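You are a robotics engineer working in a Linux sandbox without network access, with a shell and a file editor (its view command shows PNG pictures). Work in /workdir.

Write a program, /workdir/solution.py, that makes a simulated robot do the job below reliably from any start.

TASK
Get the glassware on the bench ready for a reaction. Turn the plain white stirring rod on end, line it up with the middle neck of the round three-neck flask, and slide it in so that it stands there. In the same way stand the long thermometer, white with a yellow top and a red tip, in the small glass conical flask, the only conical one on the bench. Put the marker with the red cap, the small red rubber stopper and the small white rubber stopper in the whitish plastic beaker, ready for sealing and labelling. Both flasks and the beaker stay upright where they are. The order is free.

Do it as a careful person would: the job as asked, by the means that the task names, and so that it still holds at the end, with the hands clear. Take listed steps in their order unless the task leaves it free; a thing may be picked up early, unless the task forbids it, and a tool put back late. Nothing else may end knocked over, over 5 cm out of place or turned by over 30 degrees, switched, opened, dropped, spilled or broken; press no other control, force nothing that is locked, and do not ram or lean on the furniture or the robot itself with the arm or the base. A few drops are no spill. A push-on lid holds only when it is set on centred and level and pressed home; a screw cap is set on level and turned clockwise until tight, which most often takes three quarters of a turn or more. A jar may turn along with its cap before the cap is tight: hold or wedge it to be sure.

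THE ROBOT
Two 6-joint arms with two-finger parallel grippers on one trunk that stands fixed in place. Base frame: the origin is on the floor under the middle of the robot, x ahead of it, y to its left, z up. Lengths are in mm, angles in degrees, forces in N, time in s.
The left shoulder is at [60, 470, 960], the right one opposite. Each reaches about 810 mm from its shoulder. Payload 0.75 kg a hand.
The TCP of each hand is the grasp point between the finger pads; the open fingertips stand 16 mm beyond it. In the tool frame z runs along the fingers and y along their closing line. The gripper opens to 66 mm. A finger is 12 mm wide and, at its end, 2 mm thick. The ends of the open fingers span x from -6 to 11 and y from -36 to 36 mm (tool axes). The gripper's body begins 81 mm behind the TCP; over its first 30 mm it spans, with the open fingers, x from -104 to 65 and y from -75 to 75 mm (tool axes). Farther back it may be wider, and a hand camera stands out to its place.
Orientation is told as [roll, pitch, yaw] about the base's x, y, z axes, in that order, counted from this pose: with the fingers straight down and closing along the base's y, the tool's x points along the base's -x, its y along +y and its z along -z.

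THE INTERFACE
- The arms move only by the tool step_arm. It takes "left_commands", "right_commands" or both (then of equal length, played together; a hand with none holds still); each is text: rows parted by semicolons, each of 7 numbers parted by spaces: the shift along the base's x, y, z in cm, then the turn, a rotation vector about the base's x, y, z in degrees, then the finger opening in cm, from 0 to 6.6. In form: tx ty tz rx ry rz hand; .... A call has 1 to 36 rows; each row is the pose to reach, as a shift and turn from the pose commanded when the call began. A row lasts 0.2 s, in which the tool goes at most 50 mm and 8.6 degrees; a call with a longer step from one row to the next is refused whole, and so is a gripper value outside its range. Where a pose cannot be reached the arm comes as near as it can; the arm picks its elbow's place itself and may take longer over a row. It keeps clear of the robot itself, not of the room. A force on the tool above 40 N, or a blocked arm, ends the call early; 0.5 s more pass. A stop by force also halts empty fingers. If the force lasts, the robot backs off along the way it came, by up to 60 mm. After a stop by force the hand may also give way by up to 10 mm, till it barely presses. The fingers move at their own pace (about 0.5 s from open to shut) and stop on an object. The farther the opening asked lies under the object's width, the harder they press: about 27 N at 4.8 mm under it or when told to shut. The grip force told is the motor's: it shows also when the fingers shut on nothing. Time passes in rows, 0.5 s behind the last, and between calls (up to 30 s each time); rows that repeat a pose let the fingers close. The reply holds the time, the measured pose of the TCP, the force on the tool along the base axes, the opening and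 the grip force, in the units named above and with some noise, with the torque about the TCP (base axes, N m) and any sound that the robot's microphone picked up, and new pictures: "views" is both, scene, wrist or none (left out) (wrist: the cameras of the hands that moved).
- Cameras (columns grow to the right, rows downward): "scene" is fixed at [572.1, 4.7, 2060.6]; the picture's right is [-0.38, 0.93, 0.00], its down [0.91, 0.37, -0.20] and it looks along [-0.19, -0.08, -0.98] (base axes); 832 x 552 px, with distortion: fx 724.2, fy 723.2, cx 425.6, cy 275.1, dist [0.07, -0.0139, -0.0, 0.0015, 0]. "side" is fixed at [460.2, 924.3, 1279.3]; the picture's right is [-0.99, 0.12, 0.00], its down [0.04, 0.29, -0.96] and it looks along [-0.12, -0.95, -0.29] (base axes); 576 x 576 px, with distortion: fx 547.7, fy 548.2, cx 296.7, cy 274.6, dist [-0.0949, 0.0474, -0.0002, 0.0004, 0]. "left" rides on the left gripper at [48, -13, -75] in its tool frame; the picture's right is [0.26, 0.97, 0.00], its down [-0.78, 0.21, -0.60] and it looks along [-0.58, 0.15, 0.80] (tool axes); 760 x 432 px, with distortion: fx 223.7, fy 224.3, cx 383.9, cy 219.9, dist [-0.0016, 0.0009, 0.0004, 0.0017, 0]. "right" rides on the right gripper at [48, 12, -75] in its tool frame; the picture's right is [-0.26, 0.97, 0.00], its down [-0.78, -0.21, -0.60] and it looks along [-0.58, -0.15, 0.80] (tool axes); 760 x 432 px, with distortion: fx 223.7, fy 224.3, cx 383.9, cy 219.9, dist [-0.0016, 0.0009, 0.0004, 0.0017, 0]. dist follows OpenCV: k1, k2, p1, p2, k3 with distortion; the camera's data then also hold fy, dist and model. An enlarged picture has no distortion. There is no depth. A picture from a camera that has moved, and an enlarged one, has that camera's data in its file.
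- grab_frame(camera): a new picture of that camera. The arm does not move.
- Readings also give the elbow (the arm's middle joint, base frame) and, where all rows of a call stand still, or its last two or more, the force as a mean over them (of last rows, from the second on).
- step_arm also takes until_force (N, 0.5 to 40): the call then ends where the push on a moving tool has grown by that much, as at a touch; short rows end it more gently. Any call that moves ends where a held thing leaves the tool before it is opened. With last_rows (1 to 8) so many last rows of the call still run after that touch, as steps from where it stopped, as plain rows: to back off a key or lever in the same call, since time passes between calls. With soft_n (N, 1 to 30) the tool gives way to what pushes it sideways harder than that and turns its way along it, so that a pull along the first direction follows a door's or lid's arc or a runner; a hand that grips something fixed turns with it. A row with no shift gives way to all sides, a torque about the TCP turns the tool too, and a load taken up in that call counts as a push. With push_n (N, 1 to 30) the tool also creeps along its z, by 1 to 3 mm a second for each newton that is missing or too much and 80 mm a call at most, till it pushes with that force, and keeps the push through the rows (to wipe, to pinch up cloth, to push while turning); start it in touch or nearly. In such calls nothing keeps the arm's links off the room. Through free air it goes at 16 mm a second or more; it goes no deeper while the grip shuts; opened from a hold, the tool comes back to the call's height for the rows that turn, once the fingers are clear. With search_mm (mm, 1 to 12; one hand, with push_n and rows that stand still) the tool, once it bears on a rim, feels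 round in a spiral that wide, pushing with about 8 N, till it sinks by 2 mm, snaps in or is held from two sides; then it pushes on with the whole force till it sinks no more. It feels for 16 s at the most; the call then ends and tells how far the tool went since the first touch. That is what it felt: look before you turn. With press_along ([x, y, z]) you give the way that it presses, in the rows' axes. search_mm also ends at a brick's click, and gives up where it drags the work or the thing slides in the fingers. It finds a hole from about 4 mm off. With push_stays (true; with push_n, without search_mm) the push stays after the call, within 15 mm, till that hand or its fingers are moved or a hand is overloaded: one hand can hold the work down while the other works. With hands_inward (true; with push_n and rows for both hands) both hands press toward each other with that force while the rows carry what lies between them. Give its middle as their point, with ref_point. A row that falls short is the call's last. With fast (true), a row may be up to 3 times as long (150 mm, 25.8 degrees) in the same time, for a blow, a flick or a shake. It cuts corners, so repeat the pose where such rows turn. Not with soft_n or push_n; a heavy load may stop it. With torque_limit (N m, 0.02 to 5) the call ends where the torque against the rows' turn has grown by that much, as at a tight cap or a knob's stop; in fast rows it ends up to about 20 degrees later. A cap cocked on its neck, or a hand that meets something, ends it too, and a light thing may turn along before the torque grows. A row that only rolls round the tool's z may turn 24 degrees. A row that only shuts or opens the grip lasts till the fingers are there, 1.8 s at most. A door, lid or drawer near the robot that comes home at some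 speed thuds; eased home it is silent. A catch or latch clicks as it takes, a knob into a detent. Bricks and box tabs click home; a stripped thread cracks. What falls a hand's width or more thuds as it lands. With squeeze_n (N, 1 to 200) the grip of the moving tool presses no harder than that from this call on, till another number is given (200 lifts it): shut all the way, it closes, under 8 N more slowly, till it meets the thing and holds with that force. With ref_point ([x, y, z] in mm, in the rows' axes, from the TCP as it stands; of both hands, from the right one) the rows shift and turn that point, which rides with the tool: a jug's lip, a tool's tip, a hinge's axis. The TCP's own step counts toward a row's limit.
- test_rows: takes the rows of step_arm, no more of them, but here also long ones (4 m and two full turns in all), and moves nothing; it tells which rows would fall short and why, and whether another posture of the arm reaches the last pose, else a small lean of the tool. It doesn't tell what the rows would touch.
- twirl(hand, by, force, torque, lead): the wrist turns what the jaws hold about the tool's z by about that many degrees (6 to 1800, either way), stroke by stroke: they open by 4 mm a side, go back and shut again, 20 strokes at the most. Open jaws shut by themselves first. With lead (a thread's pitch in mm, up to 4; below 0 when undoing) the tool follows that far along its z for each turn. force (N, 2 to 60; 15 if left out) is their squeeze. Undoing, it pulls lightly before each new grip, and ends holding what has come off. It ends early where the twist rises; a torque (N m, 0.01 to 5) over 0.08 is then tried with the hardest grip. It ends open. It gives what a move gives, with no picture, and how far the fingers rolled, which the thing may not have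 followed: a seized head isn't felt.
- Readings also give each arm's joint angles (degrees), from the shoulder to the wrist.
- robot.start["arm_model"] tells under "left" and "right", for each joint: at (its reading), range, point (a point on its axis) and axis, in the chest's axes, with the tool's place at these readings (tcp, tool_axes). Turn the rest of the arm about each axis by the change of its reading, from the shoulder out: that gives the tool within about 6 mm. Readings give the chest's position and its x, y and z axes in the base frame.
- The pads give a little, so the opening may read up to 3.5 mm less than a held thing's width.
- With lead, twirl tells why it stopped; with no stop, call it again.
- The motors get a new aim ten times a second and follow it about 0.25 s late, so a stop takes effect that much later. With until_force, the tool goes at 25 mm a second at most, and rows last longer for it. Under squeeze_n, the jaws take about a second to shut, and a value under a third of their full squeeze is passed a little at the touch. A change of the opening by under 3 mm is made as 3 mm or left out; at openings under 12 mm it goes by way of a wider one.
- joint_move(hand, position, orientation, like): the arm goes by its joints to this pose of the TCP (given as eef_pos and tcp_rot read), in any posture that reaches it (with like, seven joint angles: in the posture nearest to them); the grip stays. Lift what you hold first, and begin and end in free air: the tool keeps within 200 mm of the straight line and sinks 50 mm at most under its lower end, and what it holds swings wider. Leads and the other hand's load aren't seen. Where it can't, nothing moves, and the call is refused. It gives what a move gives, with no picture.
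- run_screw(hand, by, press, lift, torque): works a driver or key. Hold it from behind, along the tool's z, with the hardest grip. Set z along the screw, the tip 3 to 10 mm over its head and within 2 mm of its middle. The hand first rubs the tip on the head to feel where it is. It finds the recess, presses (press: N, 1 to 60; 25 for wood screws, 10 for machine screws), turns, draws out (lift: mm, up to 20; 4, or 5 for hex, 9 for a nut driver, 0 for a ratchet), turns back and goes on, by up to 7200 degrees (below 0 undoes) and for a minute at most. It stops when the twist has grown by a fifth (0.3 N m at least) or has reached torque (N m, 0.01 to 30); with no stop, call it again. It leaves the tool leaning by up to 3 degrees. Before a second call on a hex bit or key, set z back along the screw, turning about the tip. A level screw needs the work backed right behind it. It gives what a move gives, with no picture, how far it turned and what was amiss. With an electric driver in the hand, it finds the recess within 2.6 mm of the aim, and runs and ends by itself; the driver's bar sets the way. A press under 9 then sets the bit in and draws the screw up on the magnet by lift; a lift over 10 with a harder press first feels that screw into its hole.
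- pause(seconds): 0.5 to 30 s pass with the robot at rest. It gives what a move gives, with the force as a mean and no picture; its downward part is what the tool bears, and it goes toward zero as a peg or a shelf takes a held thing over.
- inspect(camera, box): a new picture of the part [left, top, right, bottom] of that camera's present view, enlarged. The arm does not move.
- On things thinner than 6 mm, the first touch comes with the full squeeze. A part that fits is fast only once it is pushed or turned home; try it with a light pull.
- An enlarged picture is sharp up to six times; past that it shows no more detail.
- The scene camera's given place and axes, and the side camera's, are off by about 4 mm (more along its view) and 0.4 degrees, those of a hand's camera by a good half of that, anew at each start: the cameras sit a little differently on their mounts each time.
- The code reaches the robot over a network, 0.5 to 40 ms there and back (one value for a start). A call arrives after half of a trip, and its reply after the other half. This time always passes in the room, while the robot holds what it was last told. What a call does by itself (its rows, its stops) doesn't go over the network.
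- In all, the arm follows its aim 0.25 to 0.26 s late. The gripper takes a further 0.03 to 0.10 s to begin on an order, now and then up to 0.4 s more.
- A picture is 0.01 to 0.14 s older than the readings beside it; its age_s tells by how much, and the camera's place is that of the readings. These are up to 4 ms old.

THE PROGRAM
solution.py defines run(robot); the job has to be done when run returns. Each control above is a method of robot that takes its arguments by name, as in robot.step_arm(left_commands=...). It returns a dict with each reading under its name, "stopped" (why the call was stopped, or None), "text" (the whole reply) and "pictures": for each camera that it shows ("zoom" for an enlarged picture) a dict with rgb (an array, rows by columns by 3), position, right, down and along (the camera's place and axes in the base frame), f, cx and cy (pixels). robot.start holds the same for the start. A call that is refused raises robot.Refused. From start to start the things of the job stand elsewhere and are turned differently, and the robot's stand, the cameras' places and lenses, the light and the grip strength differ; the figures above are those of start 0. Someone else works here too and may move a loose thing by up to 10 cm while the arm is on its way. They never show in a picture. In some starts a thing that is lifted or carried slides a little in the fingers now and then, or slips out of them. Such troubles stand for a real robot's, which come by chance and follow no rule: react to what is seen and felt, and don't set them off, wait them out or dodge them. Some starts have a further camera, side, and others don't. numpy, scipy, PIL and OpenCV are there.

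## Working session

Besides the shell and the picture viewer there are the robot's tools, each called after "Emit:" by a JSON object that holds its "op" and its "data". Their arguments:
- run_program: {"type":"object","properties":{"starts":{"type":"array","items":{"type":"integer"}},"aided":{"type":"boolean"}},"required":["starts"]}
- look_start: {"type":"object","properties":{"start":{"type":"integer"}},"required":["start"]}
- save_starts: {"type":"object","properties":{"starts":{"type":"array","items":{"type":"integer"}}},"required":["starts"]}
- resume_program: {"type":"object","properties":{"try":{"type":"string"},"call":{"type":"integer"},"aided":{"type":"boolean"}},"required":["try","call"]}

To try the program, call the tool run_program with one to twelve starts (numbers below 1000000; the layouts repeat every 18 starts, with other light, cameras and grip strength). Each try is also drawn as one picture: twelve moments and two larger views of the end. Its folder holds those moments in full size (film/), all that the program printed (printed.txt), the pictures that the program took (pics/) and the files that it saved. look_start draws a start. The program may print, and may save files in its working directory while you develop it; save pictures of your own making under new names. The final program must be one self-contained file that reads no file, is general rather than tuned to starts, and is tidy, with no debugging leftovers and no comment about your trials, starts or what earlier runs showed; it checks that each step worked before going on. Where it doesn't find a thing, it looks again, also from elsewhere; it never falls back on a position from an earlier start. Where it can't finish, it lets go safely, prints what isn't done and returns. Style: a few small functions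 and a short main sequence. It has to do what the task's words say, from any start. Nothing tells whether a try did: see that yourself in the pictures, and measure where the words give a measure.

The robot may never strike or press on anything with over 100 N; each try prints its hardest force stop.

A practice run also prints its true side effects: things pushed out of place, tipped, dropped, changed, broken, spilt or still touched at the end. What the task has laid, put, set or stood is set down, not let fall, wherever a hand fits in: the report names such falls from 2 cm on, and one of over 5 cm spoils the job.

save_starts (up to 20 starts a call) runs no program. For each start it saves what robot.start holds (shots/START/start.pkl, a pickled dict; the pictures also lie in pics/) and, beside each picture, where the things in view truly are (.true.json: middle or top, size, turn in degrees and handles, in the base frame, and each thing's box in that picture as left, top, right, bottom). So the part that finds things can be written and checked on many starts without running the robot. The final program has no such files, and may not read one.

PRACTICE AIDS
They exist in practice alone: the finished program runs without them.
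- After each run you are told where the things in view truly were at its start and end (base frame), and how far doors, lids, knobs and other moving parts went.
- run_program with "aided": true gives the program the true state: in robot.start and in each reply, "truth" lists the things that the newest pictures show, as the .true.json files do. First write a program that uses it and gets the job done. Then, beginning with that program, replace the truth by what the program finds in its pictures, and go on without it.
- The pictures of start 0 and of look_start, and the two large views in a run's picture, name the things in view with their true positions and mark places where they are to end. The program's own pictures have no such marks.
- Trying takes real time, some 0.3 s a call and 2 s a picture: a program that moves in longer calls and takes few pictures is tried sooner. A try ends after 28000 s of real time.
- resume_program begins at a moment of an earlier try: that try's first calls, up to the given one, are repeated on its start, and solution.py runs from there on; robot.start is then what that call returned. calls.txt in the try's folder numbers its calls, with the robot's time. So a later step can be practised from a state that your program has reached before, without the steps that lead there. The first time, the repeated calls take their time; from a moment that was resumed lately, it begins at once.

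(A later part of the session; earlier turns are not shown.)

Emit:
{"op": "run_program", "data": {"starts": [0,2], "aided": true}}

```text
start 0: the program crashed; ended at 411 s after 190 calls; force stops 0; side effects: none; picture: runs/005_start0/film.png
truly, at the start (base frame, mm): red septum middle [357.0, 132.0, 887.0], turned 32.0 degrees; plastic beaker middle [453.0, -1.0, 927.0], turned 54.0 degrees; white septum middle [337.0, 34.0, 887.0], turned 69.0 degrees; red marker middle [360.0, -158.0, 887.0], turned -175.0 degrees; white stirring rod middle [541.0, 314.0, 884.0], turned 164.0 degrees; clean three-neck flask middle [570.0, 140.0, 943.0], turned -90.0 degrees; lab thermometer middle [441.0, -351.0, 885.0], turned -51.0 degrees; conical flask middle [518.0, -122.0, 942.0], turned -86.0 degrees; gas ballast knob middle [535.0, -800.0, 1054.0], turned to 0.0 degrees (shut 0.0, open 180.0); sponge middle [650.0, -470.0, 896.0]; cork ring middle [570.0, 50.0, 891.0], turned -90.0 degrees
truly, at the end (base frame, mm): red septum middle [443.0, -9.0, 892.0], turned 34.0 degrees; plastic beaker middle [451.0, -1.0, 927.0], turned 52.0 degrees; white septum middle [458.0, 8.0, 892.0], turned 114.0 degrees; red marker middle [435.0, -6.0, 956.0], turned 120.0 degrees; white stirring rod middle [535.0, 319.0, 884.0], turned 164.0 degrees; clean three-neck flask middle [570.0, 140.0, 943.0], turned -90.0 degrees; lab thermometer middle [441.0, -351.0, 885.0], turned -51.0 degrees; conical flask middle [518.0, -122.0, 942.0], turned -86.0 degrees; watch glass middle [650.0, 400.0, 885.0], turned -90.0 degrees; bench cleaner bottle middle [640.0, 520.0, 992.0], turned -90.0 degrees; petri dish middle [660.0, 280.0, 887.0], turned -90.0 degrees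; centrifuge speed knob middle [741.0, 390.0, 912.0], turned to 0.0 degrees (shut 0.0, open 270.0); bench cleaner bottle trigger middle [640.0, 551.0, 1060.0], turned to -0.0 degrees (shut 0.0, open 20.0); test tube middle [739.0, 239.0, 959.0], turned 158.0 degrees; test tube middle [739.0, 209.0, 959.0], turned 158.0 degrees; test tube middle [743.0, 179.0, 959.0], turned 119.0 degrees
truly, parts that move: gas ballast knob turns from 0 (shut) to 180 (open) degrees: 0 at the start, 0 to 0 on the way, 0 at the end; bench cleaner bottle trigger turns from 0 (shut) to 20 (open) degrees: -0 at the start, -0 to -0 on the way, -0 at the end; centrifuge speed knob turns from 0 (shut) to 270 (open) degrees: 0 at the start, 0 to 0 on the way, 0 at the end; tool drawer slides from 0 (shut) to 360 (open) mm: 0 at the start, 0 to 0 on the way, 0 at the end; sample drawer slides from 0 (shut) to 360 (open) mm: 0 at the start, 0 to 0 on the way, 0 at the end; vacuum pump switch turns from -8 (shut) to 8 (open) degrees: 8 at the start, 8 to 8 on the way, 8 at the end; centrifuge power button slides from 0 (shut) to 2 (open) mm: -0 at the start, -0 to -0 on the way, -0 at the end
Traceback (most recent call last):
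  File "solution.py", line 746, in run
    try: _run(_Rec(robot))
         ~~~~^^^^^^^^^^^^^
  File "solution.py", line 699, in run
    G=pick(cell,arm,st,T);ends=held_ends(st,G,ends);arm.load=st.spheres(ends)
  File "solution.py", line 683, in pick
    arm.slide(H);cell.picture(arm);trace('width',arm.width,side(cell,H[:3,3],120).get(thing))
    ~~~~~~~~~^^^
  File "solution.py", line 206, in slide
    self.follow(path, ease)
    ~~~~~~~~~~~^^^^^^^^^^^^
  File "solution.py", line 188, in follow
    self.send(aims + [aims[-1]] * 2 + [middles[-1] if ease else aims[-1]])
    ~~~~~~~~~^^^^^^^^^^^^^^^^^^^^^^^^^^^^^^^^^^^^^^^^^^^^^^^^^^^^^^^^^^^^^
  File "solution.py", line 180, in send
    raise Trouble(f"the {self.name} arm was stopped: {reply['stopped']}")
<run_path>.Trouble: the left arm was stopped: stopped in row 10 (left hand): the held thing left the tool; the commanded pose is now the measured one

start 2: the program ran to its end; ended at 597 s after 286 calls; force stops 0; side effects: none; picture: runs/005_start2/film.png
truly, at the start (base frame, mm): red septum middle [239.0, 81.0, 887.0], turned 115.0 degrees; plastic beaker middle [286.0, 3.0, 927.0], turned -61.0 degrees; white septum middle [362.0, 57.0, 887.0], turned 57.0 degrees; red marker middle [341.0, -167.0, 887.0], turned -94.0 degrees; white stirring rod middle [347.0, 189.0, 884.0], turned 167.0 degrees; clean three-neck flask middle [470.0, 90.0, 943.0], turned -90.0 degrees; lab thermometer middle [344.0, -383.0, 885.0], turned 92.0 degrees; conical flask middle [330.0, -101.0, 942.0], turned -83.0 degrees; bench cleaner bottle trigger middle [540.0, 501.0, 1060.0], turned to -0.0 degrees (shut 0.0, open 20.0); bench cleaner bottle middle [540.0, 470.0, 992.0], turned -90.0 degrees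; lab beaker middle [560.0, -180.0, 927.0], turned -90.0 degrees; lab beaker middle [570.0, -280.0, 918.0], turned -50.0 degrees; cork ring middle [470.0, 0.0, 891.0], turned -90.0 degrees; watch glass middle [550.0, 350.0, 885.0], turned -90.0 degrees; lab balance tare button middle [622.0, 640.0, 941.0], slid to -0.0 (shut 0.0, open 2.0)
truly, at the end (base frame, mm): red septum middle [289.0, 0.0, 892.0], turned 115.0 degrees; plastic beaker middle [287.0, 0.0, 927.0], turned -58.0 degrees; white septum middle [299.0, -9.0, 903.0], turned -95.0 degrees; red marker middle [305.0, 8.0, 956.0], turned -52.0 degrees; white stirring rod middle [500.0, 85.0, 983.0], turned 17.0 degrees; clean three-neck flask middle [484.0, 87.0, 942.0], turned -90.0 degrees; lab thermometer middle [318.0, -109.0, 1027.0], turned -153.0 degrees; conical flask middle [330.0, -101.0, 942.0], turned -83.0 degrees; bench cleaner bottle trigger middle [540.0, 501.0, 1060.0], turned to -0.0 degrees (shut 0.0, open 20.0); gas ballast knob middle [435.0, -850.0, 1054.0], turned to 0.0 degrees (shut 0.0, open 180.0); bench cleaner bottle middle [540.0, 470.0, 992.0], turned -90.0 degrees; sponge middle [550.0, -520.0, 896.0]
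truly, parts that move: bench cleaner bottle trigger turns from 0 (shut) to 20 (open) degrees: -0 at the start, -0 to -0 on the way, -0 at the end; lab balance tare button slides from 0 (shut) to 2 (open) mm: -0 at the start, -0 to -0 on the way, -0 at the end; gas ballast knob turns from 0 (shut) to 180 (open) degrees: 0 at the start, 0 to 0 on the way, 0 at the end; centrifuge speed knob turns from 0 (shut) to 270 (open) degrees: 0 at the start, 0 to 0 on the way, 0 at the end; centrifuge power button slides from 0 (shut) to 2 (open) mm: -0 at the start, -0 to -0 on the way, -0 at the end; sample drawer slides from 0 (shut) to 360 (open) mm: 0 at the start, 0 to 0 on the way, 0 at the end; bench clamp jaw slides from -5 (shut) to 9 (open) mm: 0 at the start, 0 to 0 on the way, 0 at the end; tool drawer slides from 0 (shut) to 360 (open) mm: 0 at the start, 0 to 0 on the way, 0 at the end
```

```bash
cd /workdir; cut -c1-210 runs/005_start2/trace.txt | grep -v travel | sed "s/'name': //; s/'size'[^]]*], //"; grep -A12 "grip stirring" runs/005_start0/trace.txt | cut -c1-200
```

```text
[44] calibrated 14 [80, 80, 80, 80, 80, 80, 80, 80, 80, 80, 80, 80, 80, 80] 0.42 [-2.57 -4.99  8.31 -0.24 -0.2   0.15 -0.39  0.13  0.01  0.72  1.42  1.35 -0.08  0.1   5.05 -0.25 -0.25 -0.12 -0.33  0.1  -0.01  0
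[44] cost 12.2
[46] hover [-0.7  -0.17  4.92] [-0.85 -0.41  0.15] bias [0. 0. 0. 0. 0. 0.]
[52] settled [ 0.1  -0.1   0.45] [-0.13 -0.08  0.15] bias [ 0.16  0.83 -0.37  0.    0.3   0.44]
[55] low [-0.51  1.21 -1.44] [ 0.06  0.01 -0.06] bias [ 0.16  0.83 -0.37  0.    0.3   0.44]
[57] settled [ 0.08 -0.85 -0.25] [-0.25 -0.03  0.08] bias [ 0.16  0.82 -0.46  0.04  0.4   0.44]
[59] down [-0.63  1.47 -1.69] [0.24 0.09 0.04] bias [ 0.16  0.82 -0.46  0.04  0.4   0.44]
[61] shut [-0.92  1.34 -1.69] [ 0.2   0.17 -0.01] bias [ 0.16  0.82 -0.46  0.04  0.4   0.44]
[61] width 18.9
[64] width 18.9 {'red septum', 'centre': [244.0, 82.0, 934.0], 'yaw': 115.0, 'tilt': 10, 'foot_top_z': [924.0, 943.0]}
[73] in beaker [-1.3   0.29 -0.88] [ 0.2   0.18 -0.15] bias [ 0.16  0.72 -0.54  0.03  0.6   0.34]
[74] [286.38   2.22 964.  ] {'red septum', 'centre': [289.0, 4.0, 958.0], 'yaw': 116.0, 'tilt': 14, 'foot_top_z': [948.0, 969.0]}
[76] {'red septum', 'centre': [289.0, 2.0, 892.0], 'yaw': 115.0, 'tilt': 1, 'foot_top_z': [884.0, 900.0]}
[81] cost 14.27
[83] hover [-1.18  0.19  0.41] [ 0.02  0.74 -0.25] bias [ 0.16  0.72 -0.54  0.03  0.6   0.34]
[86] settled [ 0.26  0.57 -0.27] [0.02 0.24 0.11] bias [-0.04  0.69 -0.36  0.5  -0.02 -0.08]
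[89] low [-0.37  0.52 -1.23] [0.08 0.16 0.  ] bias [-0.04  0.69 -0.36  0.5  -0.02 -0.08]
[92] settled [ 0.17 -0.22 -0.21] [-0.08  0.04  0.  ] bias [-0.04  0.69 -0.42  0.5  -0.02 -0.08]
[94] down [-0.47  1.23 -0.32] [ 0.22  0.14 -0.02] bias [-0.04  0.69 -0.42  0.5  -0.02 -0.08]
[96] shut [-0.26  0.94 -0.32] [ 0.13  0.08 -0.02] bias [-0.04  0.69 -0.42  0.5  -0.02 -0.08]
[96] width 18.9
[99] width 18.9 {'white septum', 'centre': [364.0, 52.0, 928.0], 'yaw': 57.0, 'tilt': 2, 'foot_top_z': [920.0, 936.0]}
[108] in beaker [ 0.1   1.03 -1.05] [ 0.22 -0.1   0.01] bias [ 0.18  0.73 -0.65  0.05  0.6   0.22]
[109] [286.49   1.98 961.  ] {'white septum', 'centre': [294.0, -4.0, 956.0], 'yaw': 127.0, 'tilt': 10, 'foot_top_z': [946.0, 966.0]}
[111] {'white septum', 'centre': [299.0, -5.0, 903.0], 'yaw': -86.0, 'tilt': 117, 'foot_top_z': [887.0, 918.0]}
[116] cost 5.83
[116] grip marker right (105, 30) [34.06 38.86 67.76 18.11 97.44 36.57]
[118] hover [-1.28 -3.14  7.31] [ 0.69 -0.92 -0.39] bias [0. 0. 0. 0. 0. 0.]
[124] settled [-0.28 -1.58 -0.99] [-0.25 -0.03 -0.23] bias [ 0.13  1.8  -1.65  0.    0.84  0.05]
[127] low [2.05 1.22 9.44] [ 0.72 -1.67  0.09] bias [ 0.13  1.8  -1.65  0.    0.84  0.05]
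[133] settled [-0.93 -1.23 -0.02] [-0.13  0.37  0.  ] bias [ 0.17  2.11 -1.68  0.05  0.88  0.22]
[135] down [-1.34 -0.56 -0.96] [-0.12  0.12 -0.18] bias [ 0.17  2.11 -1.68  0.05  0.88  0.22]
[137] shut [-1.34 -0.56 -0.96] [-0.12  0.12 -0.18] bias [ 0.17  2.11 -1.68  0.05  0.88  0.22]
[137] width 12.3
[140] width 12.3 {'red marker', 'centre': [342.0, -167.0, 927.0], 'yaw': -94.0, 'tilt': 1, 'foot_top_z': [920.0, 935.0]}
[142] above [-0.82  5.6  -4.24] [-0.32  0.38 -0.13] bias [ 0.17  2.11 -1.68  0.05  0.88  0.22]
[146] settled [ 0.72  0.73 -0.17] [ 0.01 -0.16  0.02] bias [-0.02  1.05 -0.92  0.08  0.8   0.02]
[146] cost 6.01
[151] tip [ 1.03  0.76 24.85] mid [ 286.87    3.75 1057.85] 12.3 {'red marker', 'centre': [297.0, 4.0, 1053.0], 'yaw': -52.0, 'tilt': 93, 'foot_top_z': [993.0, 1112.0]}
[152] in [ 0.72 -0.3   1.16] [ 0.11 -0.18 -0.07] bias [-0.02  1.05 -0.92  0.08  0.8   0.02]
[155] tip [  1.07  -0.1  -13.8 ] mid [ 286.89    2.79 1019.2 ] 12.3 {'red marker', 'centre': [297.0, 3.0, 1013.0], 'yaw': -52.0, 'tilt': 93, 'foot_top_z': [954.0, 1073.0]}
[156] in [ 0.73 -1.25  0.64] [ 0.15 -0.31 -0.07] bias [-0.02  1.05 -0.92  0.08  0.8   0.02]
[159] tip [  1.33  -0.96 -59.3 ] mid [287.01   1.88 973.7 ] 12.3 {'red marker', 'centre': [296.0, 3.0, 968.0], 'yaw': -52.0, 'tilt': 93, 'foot_top_z': [909.0, 1027.0]}
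[160] in [ 1.62 -0.18  4.06] [ 0.28 -0.77 -0.03] bias [-0.02  1.05 -0.92  0.08  0.8   0.02]
[163] tip [  3.1    0.35 -69.79] mid [288.31   3.06 963.2 ] 12.3 {'red marker', 'centre': [298.0, 4.0, 957.0], 'yaw': -52.0, 'tilt': 94, 'foot_top_z': [898.0, 1016.0]}
[167] tip [  3.54   0.18 -69.55] mid [288.67   2.87 963.44] 32.3 {'red marker', 'centre': [305.0, 8.0, 956.0], 'yaw': -52.0, 'tilt': 86, 'foot_top_z': [897.0, 1016.0]}
[171] tip [-50.   -34.4  -37.78] mid [235.66 -31.42 995.22] 32.3 {'red marker', 'centre': [305.0, 8.0, 956.0], 'yaw': -52.0, 'tilt': 86, 'foot_top_z': [897.0, 1016.0]}
[174] cost 2.25
[174] grip stirring rod left (172, 10) [ -29.67    8.02  113.01  -11.49   56.6  -100.53]
[175] hover [-1.56  0.4  -0.21] [1.1  0.65 0.06] bias [ 0.18  0.73 -0.65  0.05  0.6   0.22]
[180] settled [-0.3   0.04  0.38] [ 0.04  0.06 -0.05] bias [ 0.46  0.67 -0.17 -0.73 -0.38  0.96]
[183] low [-0.32  0.34 -1.15] [ 0.42  0.19 -0.22] bias [ 0.46  0.67 -0.17 -0.73 -0.38  0.96]
[185] settled [ 0.48 -0.3   0.31] [ 0.01 -0.03  0.06] bias [ 0.47  0.52 -0.15 -0.91 -0.47  1.12]
[187] down [ 0.11 -0.25 -0.93] [ 0.22  0.05 -0.01] bias [ 0.47  0.52 -0.15 -0.91 -0.47  1.12]
[189] shut [-0.2   0.13 -0.54] [ 0.37  0.21 -0.01] bias [ 0.47  0.52 -0.15 -0.91 -0.47  1.12]
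[189] width 6.2
[192] width 6.2 {'white stirring rod', 'centre': [354.0, 187.0, 931.0], 'yaw': 167.0, 'tilt': 2, 'foot_top_z': [926.0, 935.0]}
[194] above [ 4.69  2.19 -0.42] [-0.59 -0.72  0.59] bias [ 0.47  0.52 -0.15 -0.91 -0.47  1.12]
[199] settled [ 0.95  0.56 -0.35] [-0.07 -0.09  0.09] bias [ 0.11  0.33 -0.34  0.74  0.02 -0.64]
[199] cost 11.25
[205] tip [ 1.23  0.34 24.67] mid [ 471.08   90.47 1134.17] 6.2 {'white stirring rod', 'centre': [476.0, 90.0, 1135.0], 'yaw': 15.0, 'tilt': 90, 'foot_top_z': [1032.0, 1237.0]
[206] in [-0.08  0.69 -1.33] [ 0.07 -0.09  0.2 ] bias [ 0.11  0.33 -0.34  0.74  0.02 -0.64]
[209] tip [  0.24   0.92 -16.34] mid [ 470.08   90.79 1093.16] 6.2 {'white stirring rod', 'centre': [476.0, 90.0, 1092.0], 'yaw': 16.0, 'tilt': 91, 'foot_top_z': [990.0, 1195.
[210] in [-0.42  0.59 -5.47] [ 0.3   0.42 -0.18] bias [ 0.11  0.33 -0.34  0.74  0.02 -0.64]
[213] tip [ -1.73   1.5  -65.56] mid [ 469.02   90.96 1043.94] 6.2 {'white stirring rod', 'centre': [475.0, 89.0, 1044.0], 'yaw': 16.0, 'tilt': 91, 'foot_top_z': [942.0, 1147.
[214] in [-0.3   0.78 -0.09] [-0.15 -0.1  -0.05] bias [ 0.11  0.33 -0.34  0.74  0.02 -0.64]
[217] tip [  -0.02    0.32 -122.05] mid [469.81  90.59 987.45] 6.2 {'white stirring rod', 'centre': [476.0, 89.0, 987.0], 'yaw': 16.0, 'tilt': 91, 'foot_top_z': [884.0, 1089.0
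[221] tip [  -0.33    0.46 -122.28] mid [469.59  90.64 987.22] 26.2 {'white stirring rod', 'centre': [500.0, 85.0, 983.0], 'yaw': 17.0, 'tilt': 85, 'foot_top_z': [881.0, 1084.
[225] tip [ -21.36   67.05 -113.14] mid [449.29 156.76 996.36] 26.2 {'white stirring rod', 'centre': [500.0, 85.0, 983.0], 'yaw': 17.0, 'tilt': 85, 'foot_top_z': [881.0, 1084.
[229] cost 1.92
[229] grip thermometer right (190, 0) [ 24.19  -0.19 123.31   0.    56.89 -67.81]
[230] hover [-1.29 -1.42  3.58] [0.07 2.08 0.12] bias [-0.02  1.05 -0.92  0.08  0.8   0.02]
[236] settled [-0.57  0.88  0.48] [0.27 0.21 0.24] bias [ 0.73  0.92  0.04 -1.04 -1.17  1.17]
[239] low [-0.57 -1.43 -0.13] [-0.35  0.48  0.15] bias [ 0.73  0.92  0.04 -1.04 -1.17  1.17]
[240] settled [-0.78  0.31 -0.05] [-0.07  0.28  0.35] bias [ 0.69  0.88  0.08 -1.07 -1.31  1.33]
[242] down [-0.47 -1.06 -0.52] [-0.23  0.42  0.1 ] bias [ 0.69  0.88  0.08 -1.07 -1.31  1.33]
[244] shut [ 0.11 -0.8  -0.08] [-0.19  0.33  0.2 ] bias [ 0.69  0.88  0.08 -1.07 -1.31  1.33]
[244] width 9.5
[247] width 9.5 {'lab thermometer', 'centre': [354.0, -382.0, 932.0], 'yaw': 92.0, 'tilt': 0, 'foot_top_z': [926.0, 938.0]}
[249] above [-6.86 10.19 -2.78] [-0.26  0.26  2.97] bias [ 0.69  0.88  0.08 -1.07 -1.31  1.33]
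[255] settled [-0.51  0.71  0.39] [ 0.14 -0.08  0.25] bias [ 0.22  0.88 -0.11  0.14  0.63  0.25]
[255] cost 8.01
[261] tip [-0.26  1.21 25.42] mid [ 329.52 -100.15 1178.42] 9.7 {'lab thermometer', 'centre': [337.0, -102.0, 1179.0], 'yaw': -138.0, 'tilt': 92, 'foot_top_z': [1029.0, 1329
[262] in [-0.67  0.87 -5.55] [-0.65  0.41  0.15] bias [ 0.22  0.88 -0.11  0.14  0.63  0.25]
[265] tip [ -2.03  -1.25 -20.68] mid [ 329.03 -100.55 1132.31] 9.7 {'lab thermometer', 'centre': [337.0, -102.0, 1133.0], 'yaw': -148.0, 'tilt': 91, 'foot_top_z': [983.0, 12
[266] in [-1.67  0.83 -2.07] [-0.22 -0.02  0.64] bias [ 0.22  0.88 -0.11  0.14  0.63  0.25]
[269] tip [ -1.67   0.22 -62.09] mid [ 328.27 -100.21 1090.91] 9.7 {'lab thermometer', 'centre': [336.0, -101.0, 1091.0], 'yaw': -142.0, 'tilt': 92, 'foot_top_z': [941.0, 12
[270] in [-1.73 -0.48 -1.24] [-0.15 -0.57  0.5 ] bias [ 0.22  0.88 -0.11  0.14  0.63  0.25]
[273] tip [   0.09   -0.88 -119.15] mid [ 328.6  -101.49 1033.84] 9.7 {'lab thermometer', 'centre': [336.0, -102.0, 1034.0], 'yaw': -145.0, 'tilt': 92, 'foot_top_z': [884.0,
[277] tip [  -0.     -0.41 -119.04] mid [ 327.96 -100.87 1033.95] 24.6 {'lab thermometer', 'centre': [318.0, -108.0, 1028.0], 'yaw': -157.0, 'tilt': 105, 'foot_top_z': [881.
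[281] tip [ -58.    -39.66 -114.5 ] mid [ 270.6  -141.5  1038.49] 24.6 {'lab thermometer', 'centre': [318.0, -109.0, 1027.0], 'yaw': -153.0, 'tilt': 106, 'foot_top_z': [882.
[286]    truth white stirring rod [500.0, 85.0, 983.0] 17.0 85 [881.0, 1084.0]
[286] real 2709.48 cpu 58.07
[172] grip stirring rod left (172, 10) [ -5.99  35.53  69.04 -10.09  77.38 -77.62]
[172] travel left 0 0 [ -5.99  33.59  63.67  -9.89  84.58 -78.9 ]
[173] hover [1.31 2.7  4.33] [ 1.87 -1.24  0.61] bias [-0.42  1.03 -0.8   1.31 -0.02 -0.97]
[179] settled [-0.61 -0.46 -2.38] [0.01 0.3  0.06] bias [-0.12  1.69 -0.98 -0.44  0.45  0.01]
[182] low [-1.43  0.45 -2.55] [ 0.23  0.17 -0.1 ] bias [-0.12  1.69 -0.98 -0.44  0.45  0.01]
[185] settled [ 0.6  -0.12  0.53] [ 0.09 -0.2  -0.01] bias [-0.12  1.69 -1.29 -0.5   0.46  0.01]
[187] down [0.31 0.2  0.23] [ 0.15 -0.43  0.08] bias [-0.12  1.69 -1.29 -0.5   0.46  0.01]
[189] shut [ 0.29 -0.14  0.29] [ 0.05 -0.42  0.1 ] bias [-0.12  1.69 -1.29 -0.5   0.46  0.01]
[189] width 6.4
[190] real 1847.03 cpu 35.25
```

View /workdir/runs/005_start2/film.png

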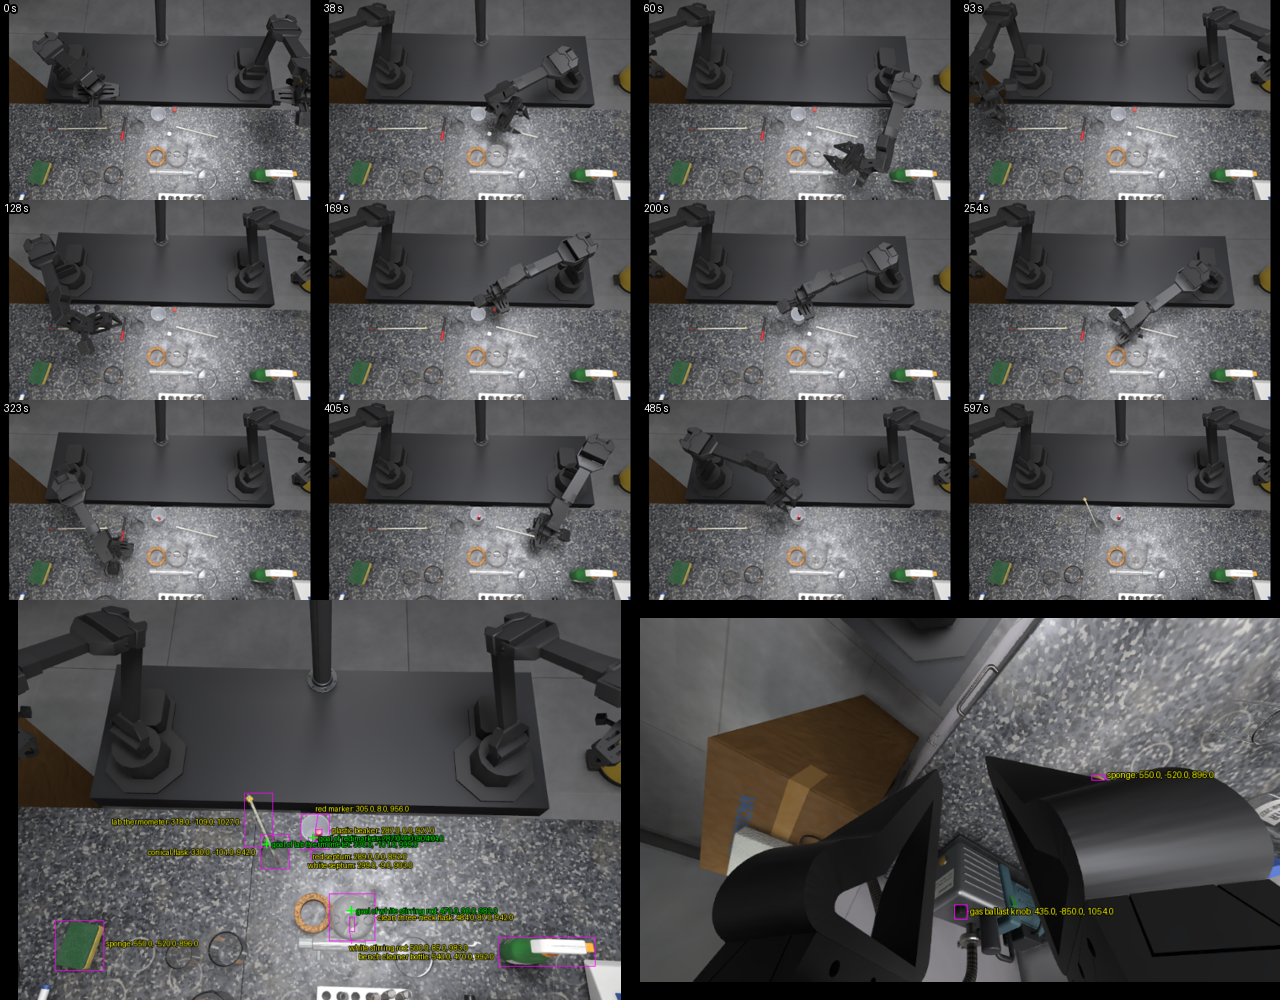

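```bash
cd /workdir && ls -la . src dev runs && wc -l src/*.py dev/*.py
```

```text
.:
total 112
drwxr-xr-x  9 agent agent  4096 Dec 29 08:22 .
drwxr-xr-x 22 root  root   4096 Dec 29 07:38 ..
drwxr-xr-x  3 agent agent  4096 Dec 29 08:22 dev
-rw-r--r--  1 agent agent   577 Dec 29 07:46 mont.py
drwxr-xr-x  2 agent agent  4096 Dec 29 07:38 pics
drwxr-xr-x 10 agent agent  4096 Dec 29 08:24 runs
drwxr-xr-x 20 agent agent  4096 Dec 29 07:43 shots
-rw-r--r--  1 agent agent 35316 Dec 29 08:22 solution.py
drwxr-xr-x  2 agent agent  4096 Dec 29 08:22 src
drwxr-xr-x  3 agent agent  4096 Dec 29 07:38 start0
-rw-r--r--  1 agent agent   319 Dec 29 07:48 t1.py
-rw-r--r--  1 agent agent  1034 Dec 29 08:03 t2.py
-rw-r--r--  1 agent agent  2325 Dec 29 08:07 t3.py
-rw-r--r--  1 agent agent   742 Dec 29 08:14 t4.py
-rw-r--r--  1 agent agent   937 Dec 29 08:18 t5.py
-rw-r--r--  1 agent agent  1951 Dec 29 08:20 t6.py
-rw-r--r--  1 agent agent  1577 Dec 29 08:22 t7.py
-rw-r--r--  1 agent agent   697 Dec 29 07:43 tab.py
drwxr-xr-x  2 agent agent  4096 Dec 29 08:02 v

dev:
total 32
drwxr-xr-x 3 agent agent 4096 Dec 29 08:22 .
drwxr-xr-x 9 agent agent 4096 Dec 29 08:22 ..
drwxr-xr-x 2 agent agent 4096 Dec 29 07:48 __pycache__
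-rw-r--r-- 1 agent agent 3782 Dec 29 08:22 aided_main.py
-rw-r--r-- 1 agent agent 4201 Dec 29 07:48 base.py
-rw-r--r-- 1 agent agent 1509 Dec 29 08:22 footer.py
-rw-r--r-- 1 agent agent 2381 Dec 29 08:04 vis.py

runs:
total 40
drwxr-xr-x 10 agent agent 4096 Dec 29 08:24 .
drwxr-xr-x  9 agent agent 4096 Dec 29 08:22 ..
drwxr-xr-x  4 agent agent 4096 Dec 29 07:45 002_start14
drwxr-xr-x  4 agent agent 4096 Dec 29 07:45 002_start5
drwxr-xr-x  4 agent agent 4096 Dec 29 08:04 003_start0
drwxr-xr-x  4 agent agent 4096 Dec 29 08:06 003_start9
drwxr-xr-x  4 agent agent 4096 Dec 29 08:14 004_start24
drwxr-xr-x  4 agent agent 4096 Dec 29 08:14 004_start9
drwxr-xr-x  4 agent agent 4096 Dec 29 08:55 005_start0
drwxr-xr-x  4 agent agent 4096 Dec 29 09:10 005_start2

src:
total 44
drwxr-xr-x 2 agent agent 4096 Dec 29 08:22 .
drwxr-xr-x 9 agent agent 4096 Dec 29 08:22 ..
-rw-r--r-- 1 agent agent 1895 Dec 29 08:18 a_head.py
-rw-r--r-- 1 agent agent 7866 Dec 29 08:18 b_arm.py
-rw-r--r-- 1 agent agent 4067 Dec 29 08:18 c_cam.py
-rw-r--r-- 1 agent agent 6746 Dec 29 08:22 d_cell.py
-rw-r--r-- 1 agent agent 1989 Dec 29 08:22 e_things.py
-rw-r--r-- 1 agent agent 7462 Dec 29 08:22 g_plan.py
   75 src/a_head.py
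  157 src/b_arm.py
   85 src/c_cam.py
  136 src/d_cell.py
   59 src/e_things.py
  140 src/g_plan.py
   62 dev/aided_main.py
   82 dev/base.py
   35 dev/footer.py
   41 dev/vis.py
  872 total
```

```bash
cd /workdir && cat src/a_head.py src/b_arm.py src/c_cam.py
```

```text
"""Stand the stirring rod and the thermometer in their flasks; put the marker and the stoppers in the beaker.

The speckled bench is mapped with the scene camera, and both arms are calibrated on that map through their
hand cameras. Long things are pinched near one end and turned upright, while the free hand watches the tip.
Lengths are in mm and angles in degrees, in the base frame.
"""
from dataclasses import dataclass
from itertools import product

import cv2
import numpy as np
from scipy.optimize import least_squares
from scipy.spatial.distance import cdist
from scipy.spatial.transform import Rotation

BENCH = 880.0
UP = np.array([0.0, 0.0, 1.0])
FINGERS_DOWN = np.diag([-1.0, 1.0, -1.0])


class Trouble(Exception):
    """A step did not work out and has to be begun again."""


# ---------------------------------------------------------------- geometry

def unit(v):
    return np.asarray(v, float) / np.linalg.norm(v)


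def rot(axis, degrees):
    i = 'xyz'.index(axis)
    j, k = (i + 1) % 3, (i + 2) % 3
    R = np.eye(3)
    R[j, j] = R[k, k] = np.cos(np.radians(degrees))
    R[k, j] = np.sin(np.radians(degrees))
    R[j, k] = -R[k, j]
    return R


def turn(vector):
    return cv2.Rodrigues(np.radians(np.asarray(vector, float)))[0]


def turn_between(R0, R1):
    return Rotation.from_matrix(R1 @ R0.T).as_rotvec(degrees=True)


def pose(position, R):
    T = np.eye(4)
    T[:3, :3], T[:3, 3] = R, position
    return T


def nudge(six):
    return pose(six[:3], turn(six[3:]))


def shifted(T, shift):
    return pose(T[:3, 3] + shift, T[:3, :3])


def apply(T, points):
    return np.asarray(points, float) @ T[:3, :3].T + T[:3, 3]


def gap(T0, T1):
    """Distance and angle between two poses."""
    return np.linalg.norm(T1[:3, 3] - T0[:3, 3]), np.linalg.norm(turn_between(T0[:3, :3], T1[:3, :3]))


def heading(v):
    return np.degrees(np.arctan2(v[1], v[0]))


# ---------------------------------------------------------------- arms

UPPER_ARM, FOREARM, HAND, CRANK = 305.85, 300.0, 199.8, 11.23
REACH = 580.0                                       # shoulder to wrist, short of the stretched arm
LOWEST = np.array([-110, -80, 8, -168, 12, -171])   # joint ranges in use; the wrist stays bent one way
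HIGHEST = np.array([110, 64, 150, 168, 120, 171])
FRICTION = np.array([0.15, 1.05, 0.58, 0.2, 0.35, 0.15])    # half the dead band of each joint
FINGERTIP = 16.0
OPEN = 66.0


def hand_spheres(opening, side):
    """Spheres (x, y, z, r) in the tool frame that fill the fingers, the gripper's body and its cameras."""
    spheres = []
    for back, sx, sy in product((2, 10, 20, 32, 45, 58, 74), (-1, 1), (-1, 1)):
        r = min(1 + 0.21 * back, 13)
        spheres.append((sx * (min(6 + 0.37 * back, 27) - r), sy * (opening / 2 + r), FINGERTIP - back, r))
    spheres += [(x, y, -98, 19) for x in (-9, 9) for y in (-62, -31, 0, 31, 62)]
    spheres += [(52, -14 * side, -79, 16), (-92, -10, -122, 28), (-92, 10, -122, 28), (-55, 0, -135, 24)]
    return np.array(spheres + [(0, 0, -138, 38), (0, 0, -195, 42)], float)


class Arm:
    """One arm, driven in joint space so that the friction and sag of each joint can be allowed for."""

    def __init__(self, robot, name):
        self.robot, self.name = robot, name
        self.side = 1 if name == 'left' else -1
        self.shoulder = np.array([60.0, 470.0 * self.side, 960.0])
        self.offsets = np.zeros(6)      # true minus read joint angles
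        self.bias = np.zeros(6)         # command minus reading, in the middle of the dead band
        self.opening = OPEN
        self.load = np.zeros((0, 4))    # spheres of what is held, in the tool frame
        self.note(robot.start)
        self.commanded = self.fk(self.read)
        self.mount = np.linalg.inv(self.commanded) @ camera_pose(robot.start['pictures'][name])
        self.home = self.ik(pose([190, 560 * self.side, 1170], rot('z', 35 * self.side) @ FINGERS_DOWN))

    def note(self, reply):
        mirror = [-self.side, 1, 1, -self.side, 1, -self.side]
        self.read = np.delete(reply[self.name + '_joint angles'], 2) * mirror
        self.width = reply[self.name + '_grip_width']

    @property
    def q(self):
        return self.read + self.offsets

    @property
    def pose(self):
        return self.fk(self.q)

    def chain(self, q):
        """Elbow, wrist and tool pose."""
        waist = rot('z', q[0])
        elbow = self.shoulder + UPPER_ARM * (waist @ rot('y', q[1] + CRANK))[:, 2]
        R = waist @ rot('y', q[1] + q[2])
        wrist = elbow + FOREARM * R[:, 2]
        R = R @ rot('z', q[3]) @ rot('y', q[4]) @ rot('z', q[5])
        return elbow, wrist, pose(wrist + HAND * R[:, 2], R)

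    def fk(self, q):
        return self.chain(q)[2]

    def ik(self, T, slack=0.0):
        """Joint angles for a tool pose, or None; slack widens the ranges in use a little."""
        w = T[:3, 3] - HAND * T[:3, 2] - self.shoulder
        d = np.linalg.norm(w)
        if not 200 < d < REACH + 4 * slack:
            return None
        lean = np.degrees(np.arccos(w[2] / d))
        upper = lean - np.degrees(np.arccos((UPPER_ARM ** 2 + d * d - FOREARM ** 2) / (2 * UPPER_ARM * d)))
        fore = lean + np.degrees(np.arccos((FOREARM ** 2 + d * d - UPPER_ARM ** 2) / (2 * FOREARM * d)))
        M = (rot('z', heading(w)) @ rot('y', fore)).T @ T[:3, :3]
        q = np.array([heading(w), upper - CRANK, fore - upper + CRANK, heading(M[:, 2]),
                      np.degrees(np.arccos(np.clip(M[2, 2], -1, 1))), heading([-M[2, 0], M[2, 1]])])
        read = q - self.offsets
        return q if np.all((read > LOWEST - slack) & (read < HIGHEST + slack)) else None

    def spheres(self, q, opening=None, load=None):
        """Spheres (x, y, z, r) in the base frame that fill the hand, its load and the arm's links."""
        elbow, wrist, T = self.chain(q)
        hand = hand_spheres(self.opening if opening is None else opening, self.side)
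        hand = np.vstack([hand, self.load if load is None else load])
        links = np.vstack([np.linspace(wrist, elbow, 6)[1:], np.linspace(elbow, self.shoulder, 6)[1:-1]])
        return np.vstack([np.c_[apply(T, hand[:, :3]), hand[:, 3]], np.c_[links, np.full(len(links), 42.0)]])

    def sag(self, q):
        """How far the command has to lead each joint to make up for the arm's weight."""
        _, wrist, _ = self.chain(q)
        return np.array([0, -0.0029 * np.linalg.norm((wrist - self.shoulder)[:2]), -0.3, 0, 0, 0])

    def send(self, aims, **options):
        """Command these joint readings, one a row."""
        poses = [self.fk(aim) for aim in aims]
        for first in range(0, len(poses), 36):
            part, T0 = poses[first:first + 36], self.commanded
            rows = [np.r_[(T[:3, 3] - T0[:3, 3]) / 10, turn_between(T0[:3, :3], T[:3, :3]), self.opening / 10]
                    for T in part]
            text = ';'.join(' '.join(f'{v:.3f}' for v in row) for row in rows)
            reply = self.robot.step_arm(**{self.name + '_commands': text}, **options)
            self.note(reply)
            self.commanded = part[-1]
            if reply['stopped']:
                self.commanded = self.fk(self.read)
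                raise Trouble(f"the {self.name} arm was stopped: {reply['stopped']}")

    def follow(self, path, ease=True):
        """Go through these joint angles, each joint's command leading it by its dead band."""
        path = np.vstack([self.q, path])
        ways = np.clip(np.diff(path, axis=0) / 0.06, -1, 1)
        middles = [q - self.offsets + self.bias + self.sag(q) for q in path]
        aims = [middles[0] + 0.8 * ways[0] * FRICTION] + [m + w * FRICTION for m, w in zip(middles[1:], ways)]
        self.send(aims + [aims[-1]] * 2 + [middles[-1] if ease else aims[-1]])

    def steps(self, q0, q1, pace):
        """Joint angles on the way from q0 to q1, about pace mm apart, slow at both ends."""
        poses = [self.fk(q) for q in np.linspace(q0, q1, 9)]
        longest = max(max(mm, 5.5 * degrees) for mm, degrees in map(gap, poses, poses[1:]))
        count = max(8 * longest / pace, np.abs(q1 - q0).max() / 8)
        return [q0 + (q1 - q0) * t for t in eased(count)]

    def slide(self, T, pace=8.0, ease=True):
        """Move the tool straight to T."""
        T0 = self.pose
        spin = turn_between(T0[:3, :3], T[:3, :3])
        mm, degrees = gap(T0, T)
        path = [self.ik(pose(T0[:3, 3] + t * (T[:3, 3] - T0[:3, 3]), turn(t * spin) @ T0[:3, :3]), slack=4)
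                for t in eased(max(mm, 4 * degrees) / pace)]
        if any(q is None for q in path):
            raise Trouble(f'the {self.name} arm cannot reach')
        self.follow(path, ease)

    def settle(self, T, within=1.0, point=(0, 0, FINGERTIP), tries=6):
        """Bring a point of the tool to its place at pose T, in free air, learning how the joints lag."""
        goal = self.ik(T, slack=4)
        if goal is None:
            raise Trouble(f'the {self.name} arm cannot reach')
        for _ in range(tries):
            error = goal - self.q
            if np.linalg.norm(apply(T, point) - apply(self.pose, point)) < within and np.abs(error).max() < 0.6:
                return
            moving = np.abs(error) > 0.09
            self.follow(self.steps(self.q, self.q + error * moving, 8.0))
            self.bias += 0.5 * np.clip(goal - self.q, -0.8, 0.8) * moving

    def grip(self, opening):
        self.opening = opening
        self.send([self.read + self.bias + self.sag(self.q)] * 4)


def eased(count):
    """Fractions up to 1, at most 1 / count apart, closer at both ends."""
    ramp = [0.25, 0.6] if count > 2 else []
    strides = np.cumsum(ramp + [1.0] * max(1, int(np.ceil(count - 2 * sum(ramp)))) + ramp[::-1])
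    return strides / strides[-1]


# ---------------------------------------------------------------- pictures

PIXEL = 0.6                                 # mm, in flattened views
WORK_AREA = (180, 700, -600, 560)           # x and y range of the bench map


def camera_pose(picture):
    axes = np.array([picture['right'], picture['down'], picture['along']]).T
    return pose(picture['position'], Rotation.from_matrix(axes).as_matrix())


def project(picture, points, T=None):
    """Pixels of points; those behind the camera land far outside."""
    local = apply(np.linalg.inv(picture['pose'] if T is None else T), points)
    depth = np.maximum(local[..., 2], 1e-3)
    x, y = np.clip(local[..., 0] / depth, -3, 3), np.clip(local[..., 1] / depth, -3, 3)
    k1, k2, p1, p2, k3 = picture.get('dist', np.zeros(5))
    rr = x * x + y * y
    scale = 1 + rr * (k1 + rr * (k2 + rr * k3))
    x, y = x * scale + 2 * p1 * x * y + p2 * (rr + 2 * x * x), y * scale + p1 * (rr + 2 * y * y) + 2 * p2 * x * y
    return np.stack([picture['cx'] + picture['f'] * x, picture['cy'] + picture.get('fy', picture['f']) * y], -1)


def rescale(points, eye, height):
    """Where the rays from eye through points meet a level plane."""
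    points = np.asarray(points, float)
    return eye + (points - eye) * (height - eye[2]) / (points[..., 2:] - eye[2])


class View:
    """Pictures from one place, flattened onto the plane z = 0 of a frame; rows run along its x."""

    def __init__(self, pictures, frame, area):
        x, y = np.meshgrid(np.arange(*area[:2], PIXEL), np.arange(*area[2:], PIXEL), indexing='ij')
        self.frame, self.corner, self.eye = frame, np.array(area[::2], float), pictures[0]['pose'][:3, 3]
        self.points = apply(frame, np.dstack([x, y, 0 * x]))
        total, weight = np.zeros(x.shape + (3,), np.float32), np.zeros(x.shape, np.float32)
        for picture in pictures:
            uv = project(picture, self.points).astype(np.float32)
            size = np.array(picture['rgb'].shape[1::-1], np.float32) - 1
            inside = np.minimum(uv, size - uv).min(axis=2).clip(0, None)
            total += cv2.remap(picture['rgb'], uv, None, cv2.INTER_LINEAR) * inside[..., None]
            weight += inside
        self.seen = weight > 0
        self.rgb = total / np.maximum(weight, 1e-6)[..., None]
        self.grey = self.rgb.mean(axis=2)

    def point(self, row_column):
        xy = self.corner + PIXEL * np.asarray(row_column, float)
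        return apply(self.frame, np.concatenate([xy, 0 * xy[..., :1]], -1))

    def features(self):
        detail = self.grey - cv2.GaussianBlur(self.grey, (0, 0), 12)
        detail /= np.sqrt(cv2.GaussianBlur(detail ** 2, (0, 0), 16) + 9)
        image = np.clip(128 + 45 * cv2.GaussianBlur(detail, (0, 0), 1.2), 0, 255).astype(np.uint8)
        keys, descriptors = cv2.SIFT_create(contrastThreshold=0.03).detectAndCompute(image, self.seen.astype(np.uint8))
        return self.point(np.reshape([key.pt[::-1] for key in keys], (-1, 2))), descriptors


def level(height):
    return pose(height * UP, np.eye(3))


def around(point, radius):
    return point[0] - radius, point[0] + radius, point[1] - radius, point[1] + radius


def match_bench(picture, landmarks, descriptors):
    """Pairs of bench points in the map and their pixels in a hand's picture, or None."""
    eye = picture['pose'][:3, 3]
    points, own = View([picture], level(BENCH), around(eye, 330)).features()
    if len(points) < 20:
        return None
    pairs = [(a.queryIdx, a.trainIdx) for a, b in cv2.BFMatcher().knnMatch(own, descriptors, k=2)
             if a.distance < 0.8 * b.distance and np.linalg.norm(points[a.queryIdx] - landmarks[a.trainIdx]) < 90]
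    if len(pairs) < 20:
        return None
    seen, known = points[[i for i, _ in pairs]], landmarks[[j for _, j in pairs]]
    good = np.flatnonzero(cv2.findHomography(known[:, :2], seen[:, :2], cv2.RANSAC, 1.2)[1])
    if len(good) < 18:
        return None
    good = good[np.linspace(0, len(good) - 1, min(len(good), 80)).astype(int)]
    return known[good], project(picture, seen[good])
```

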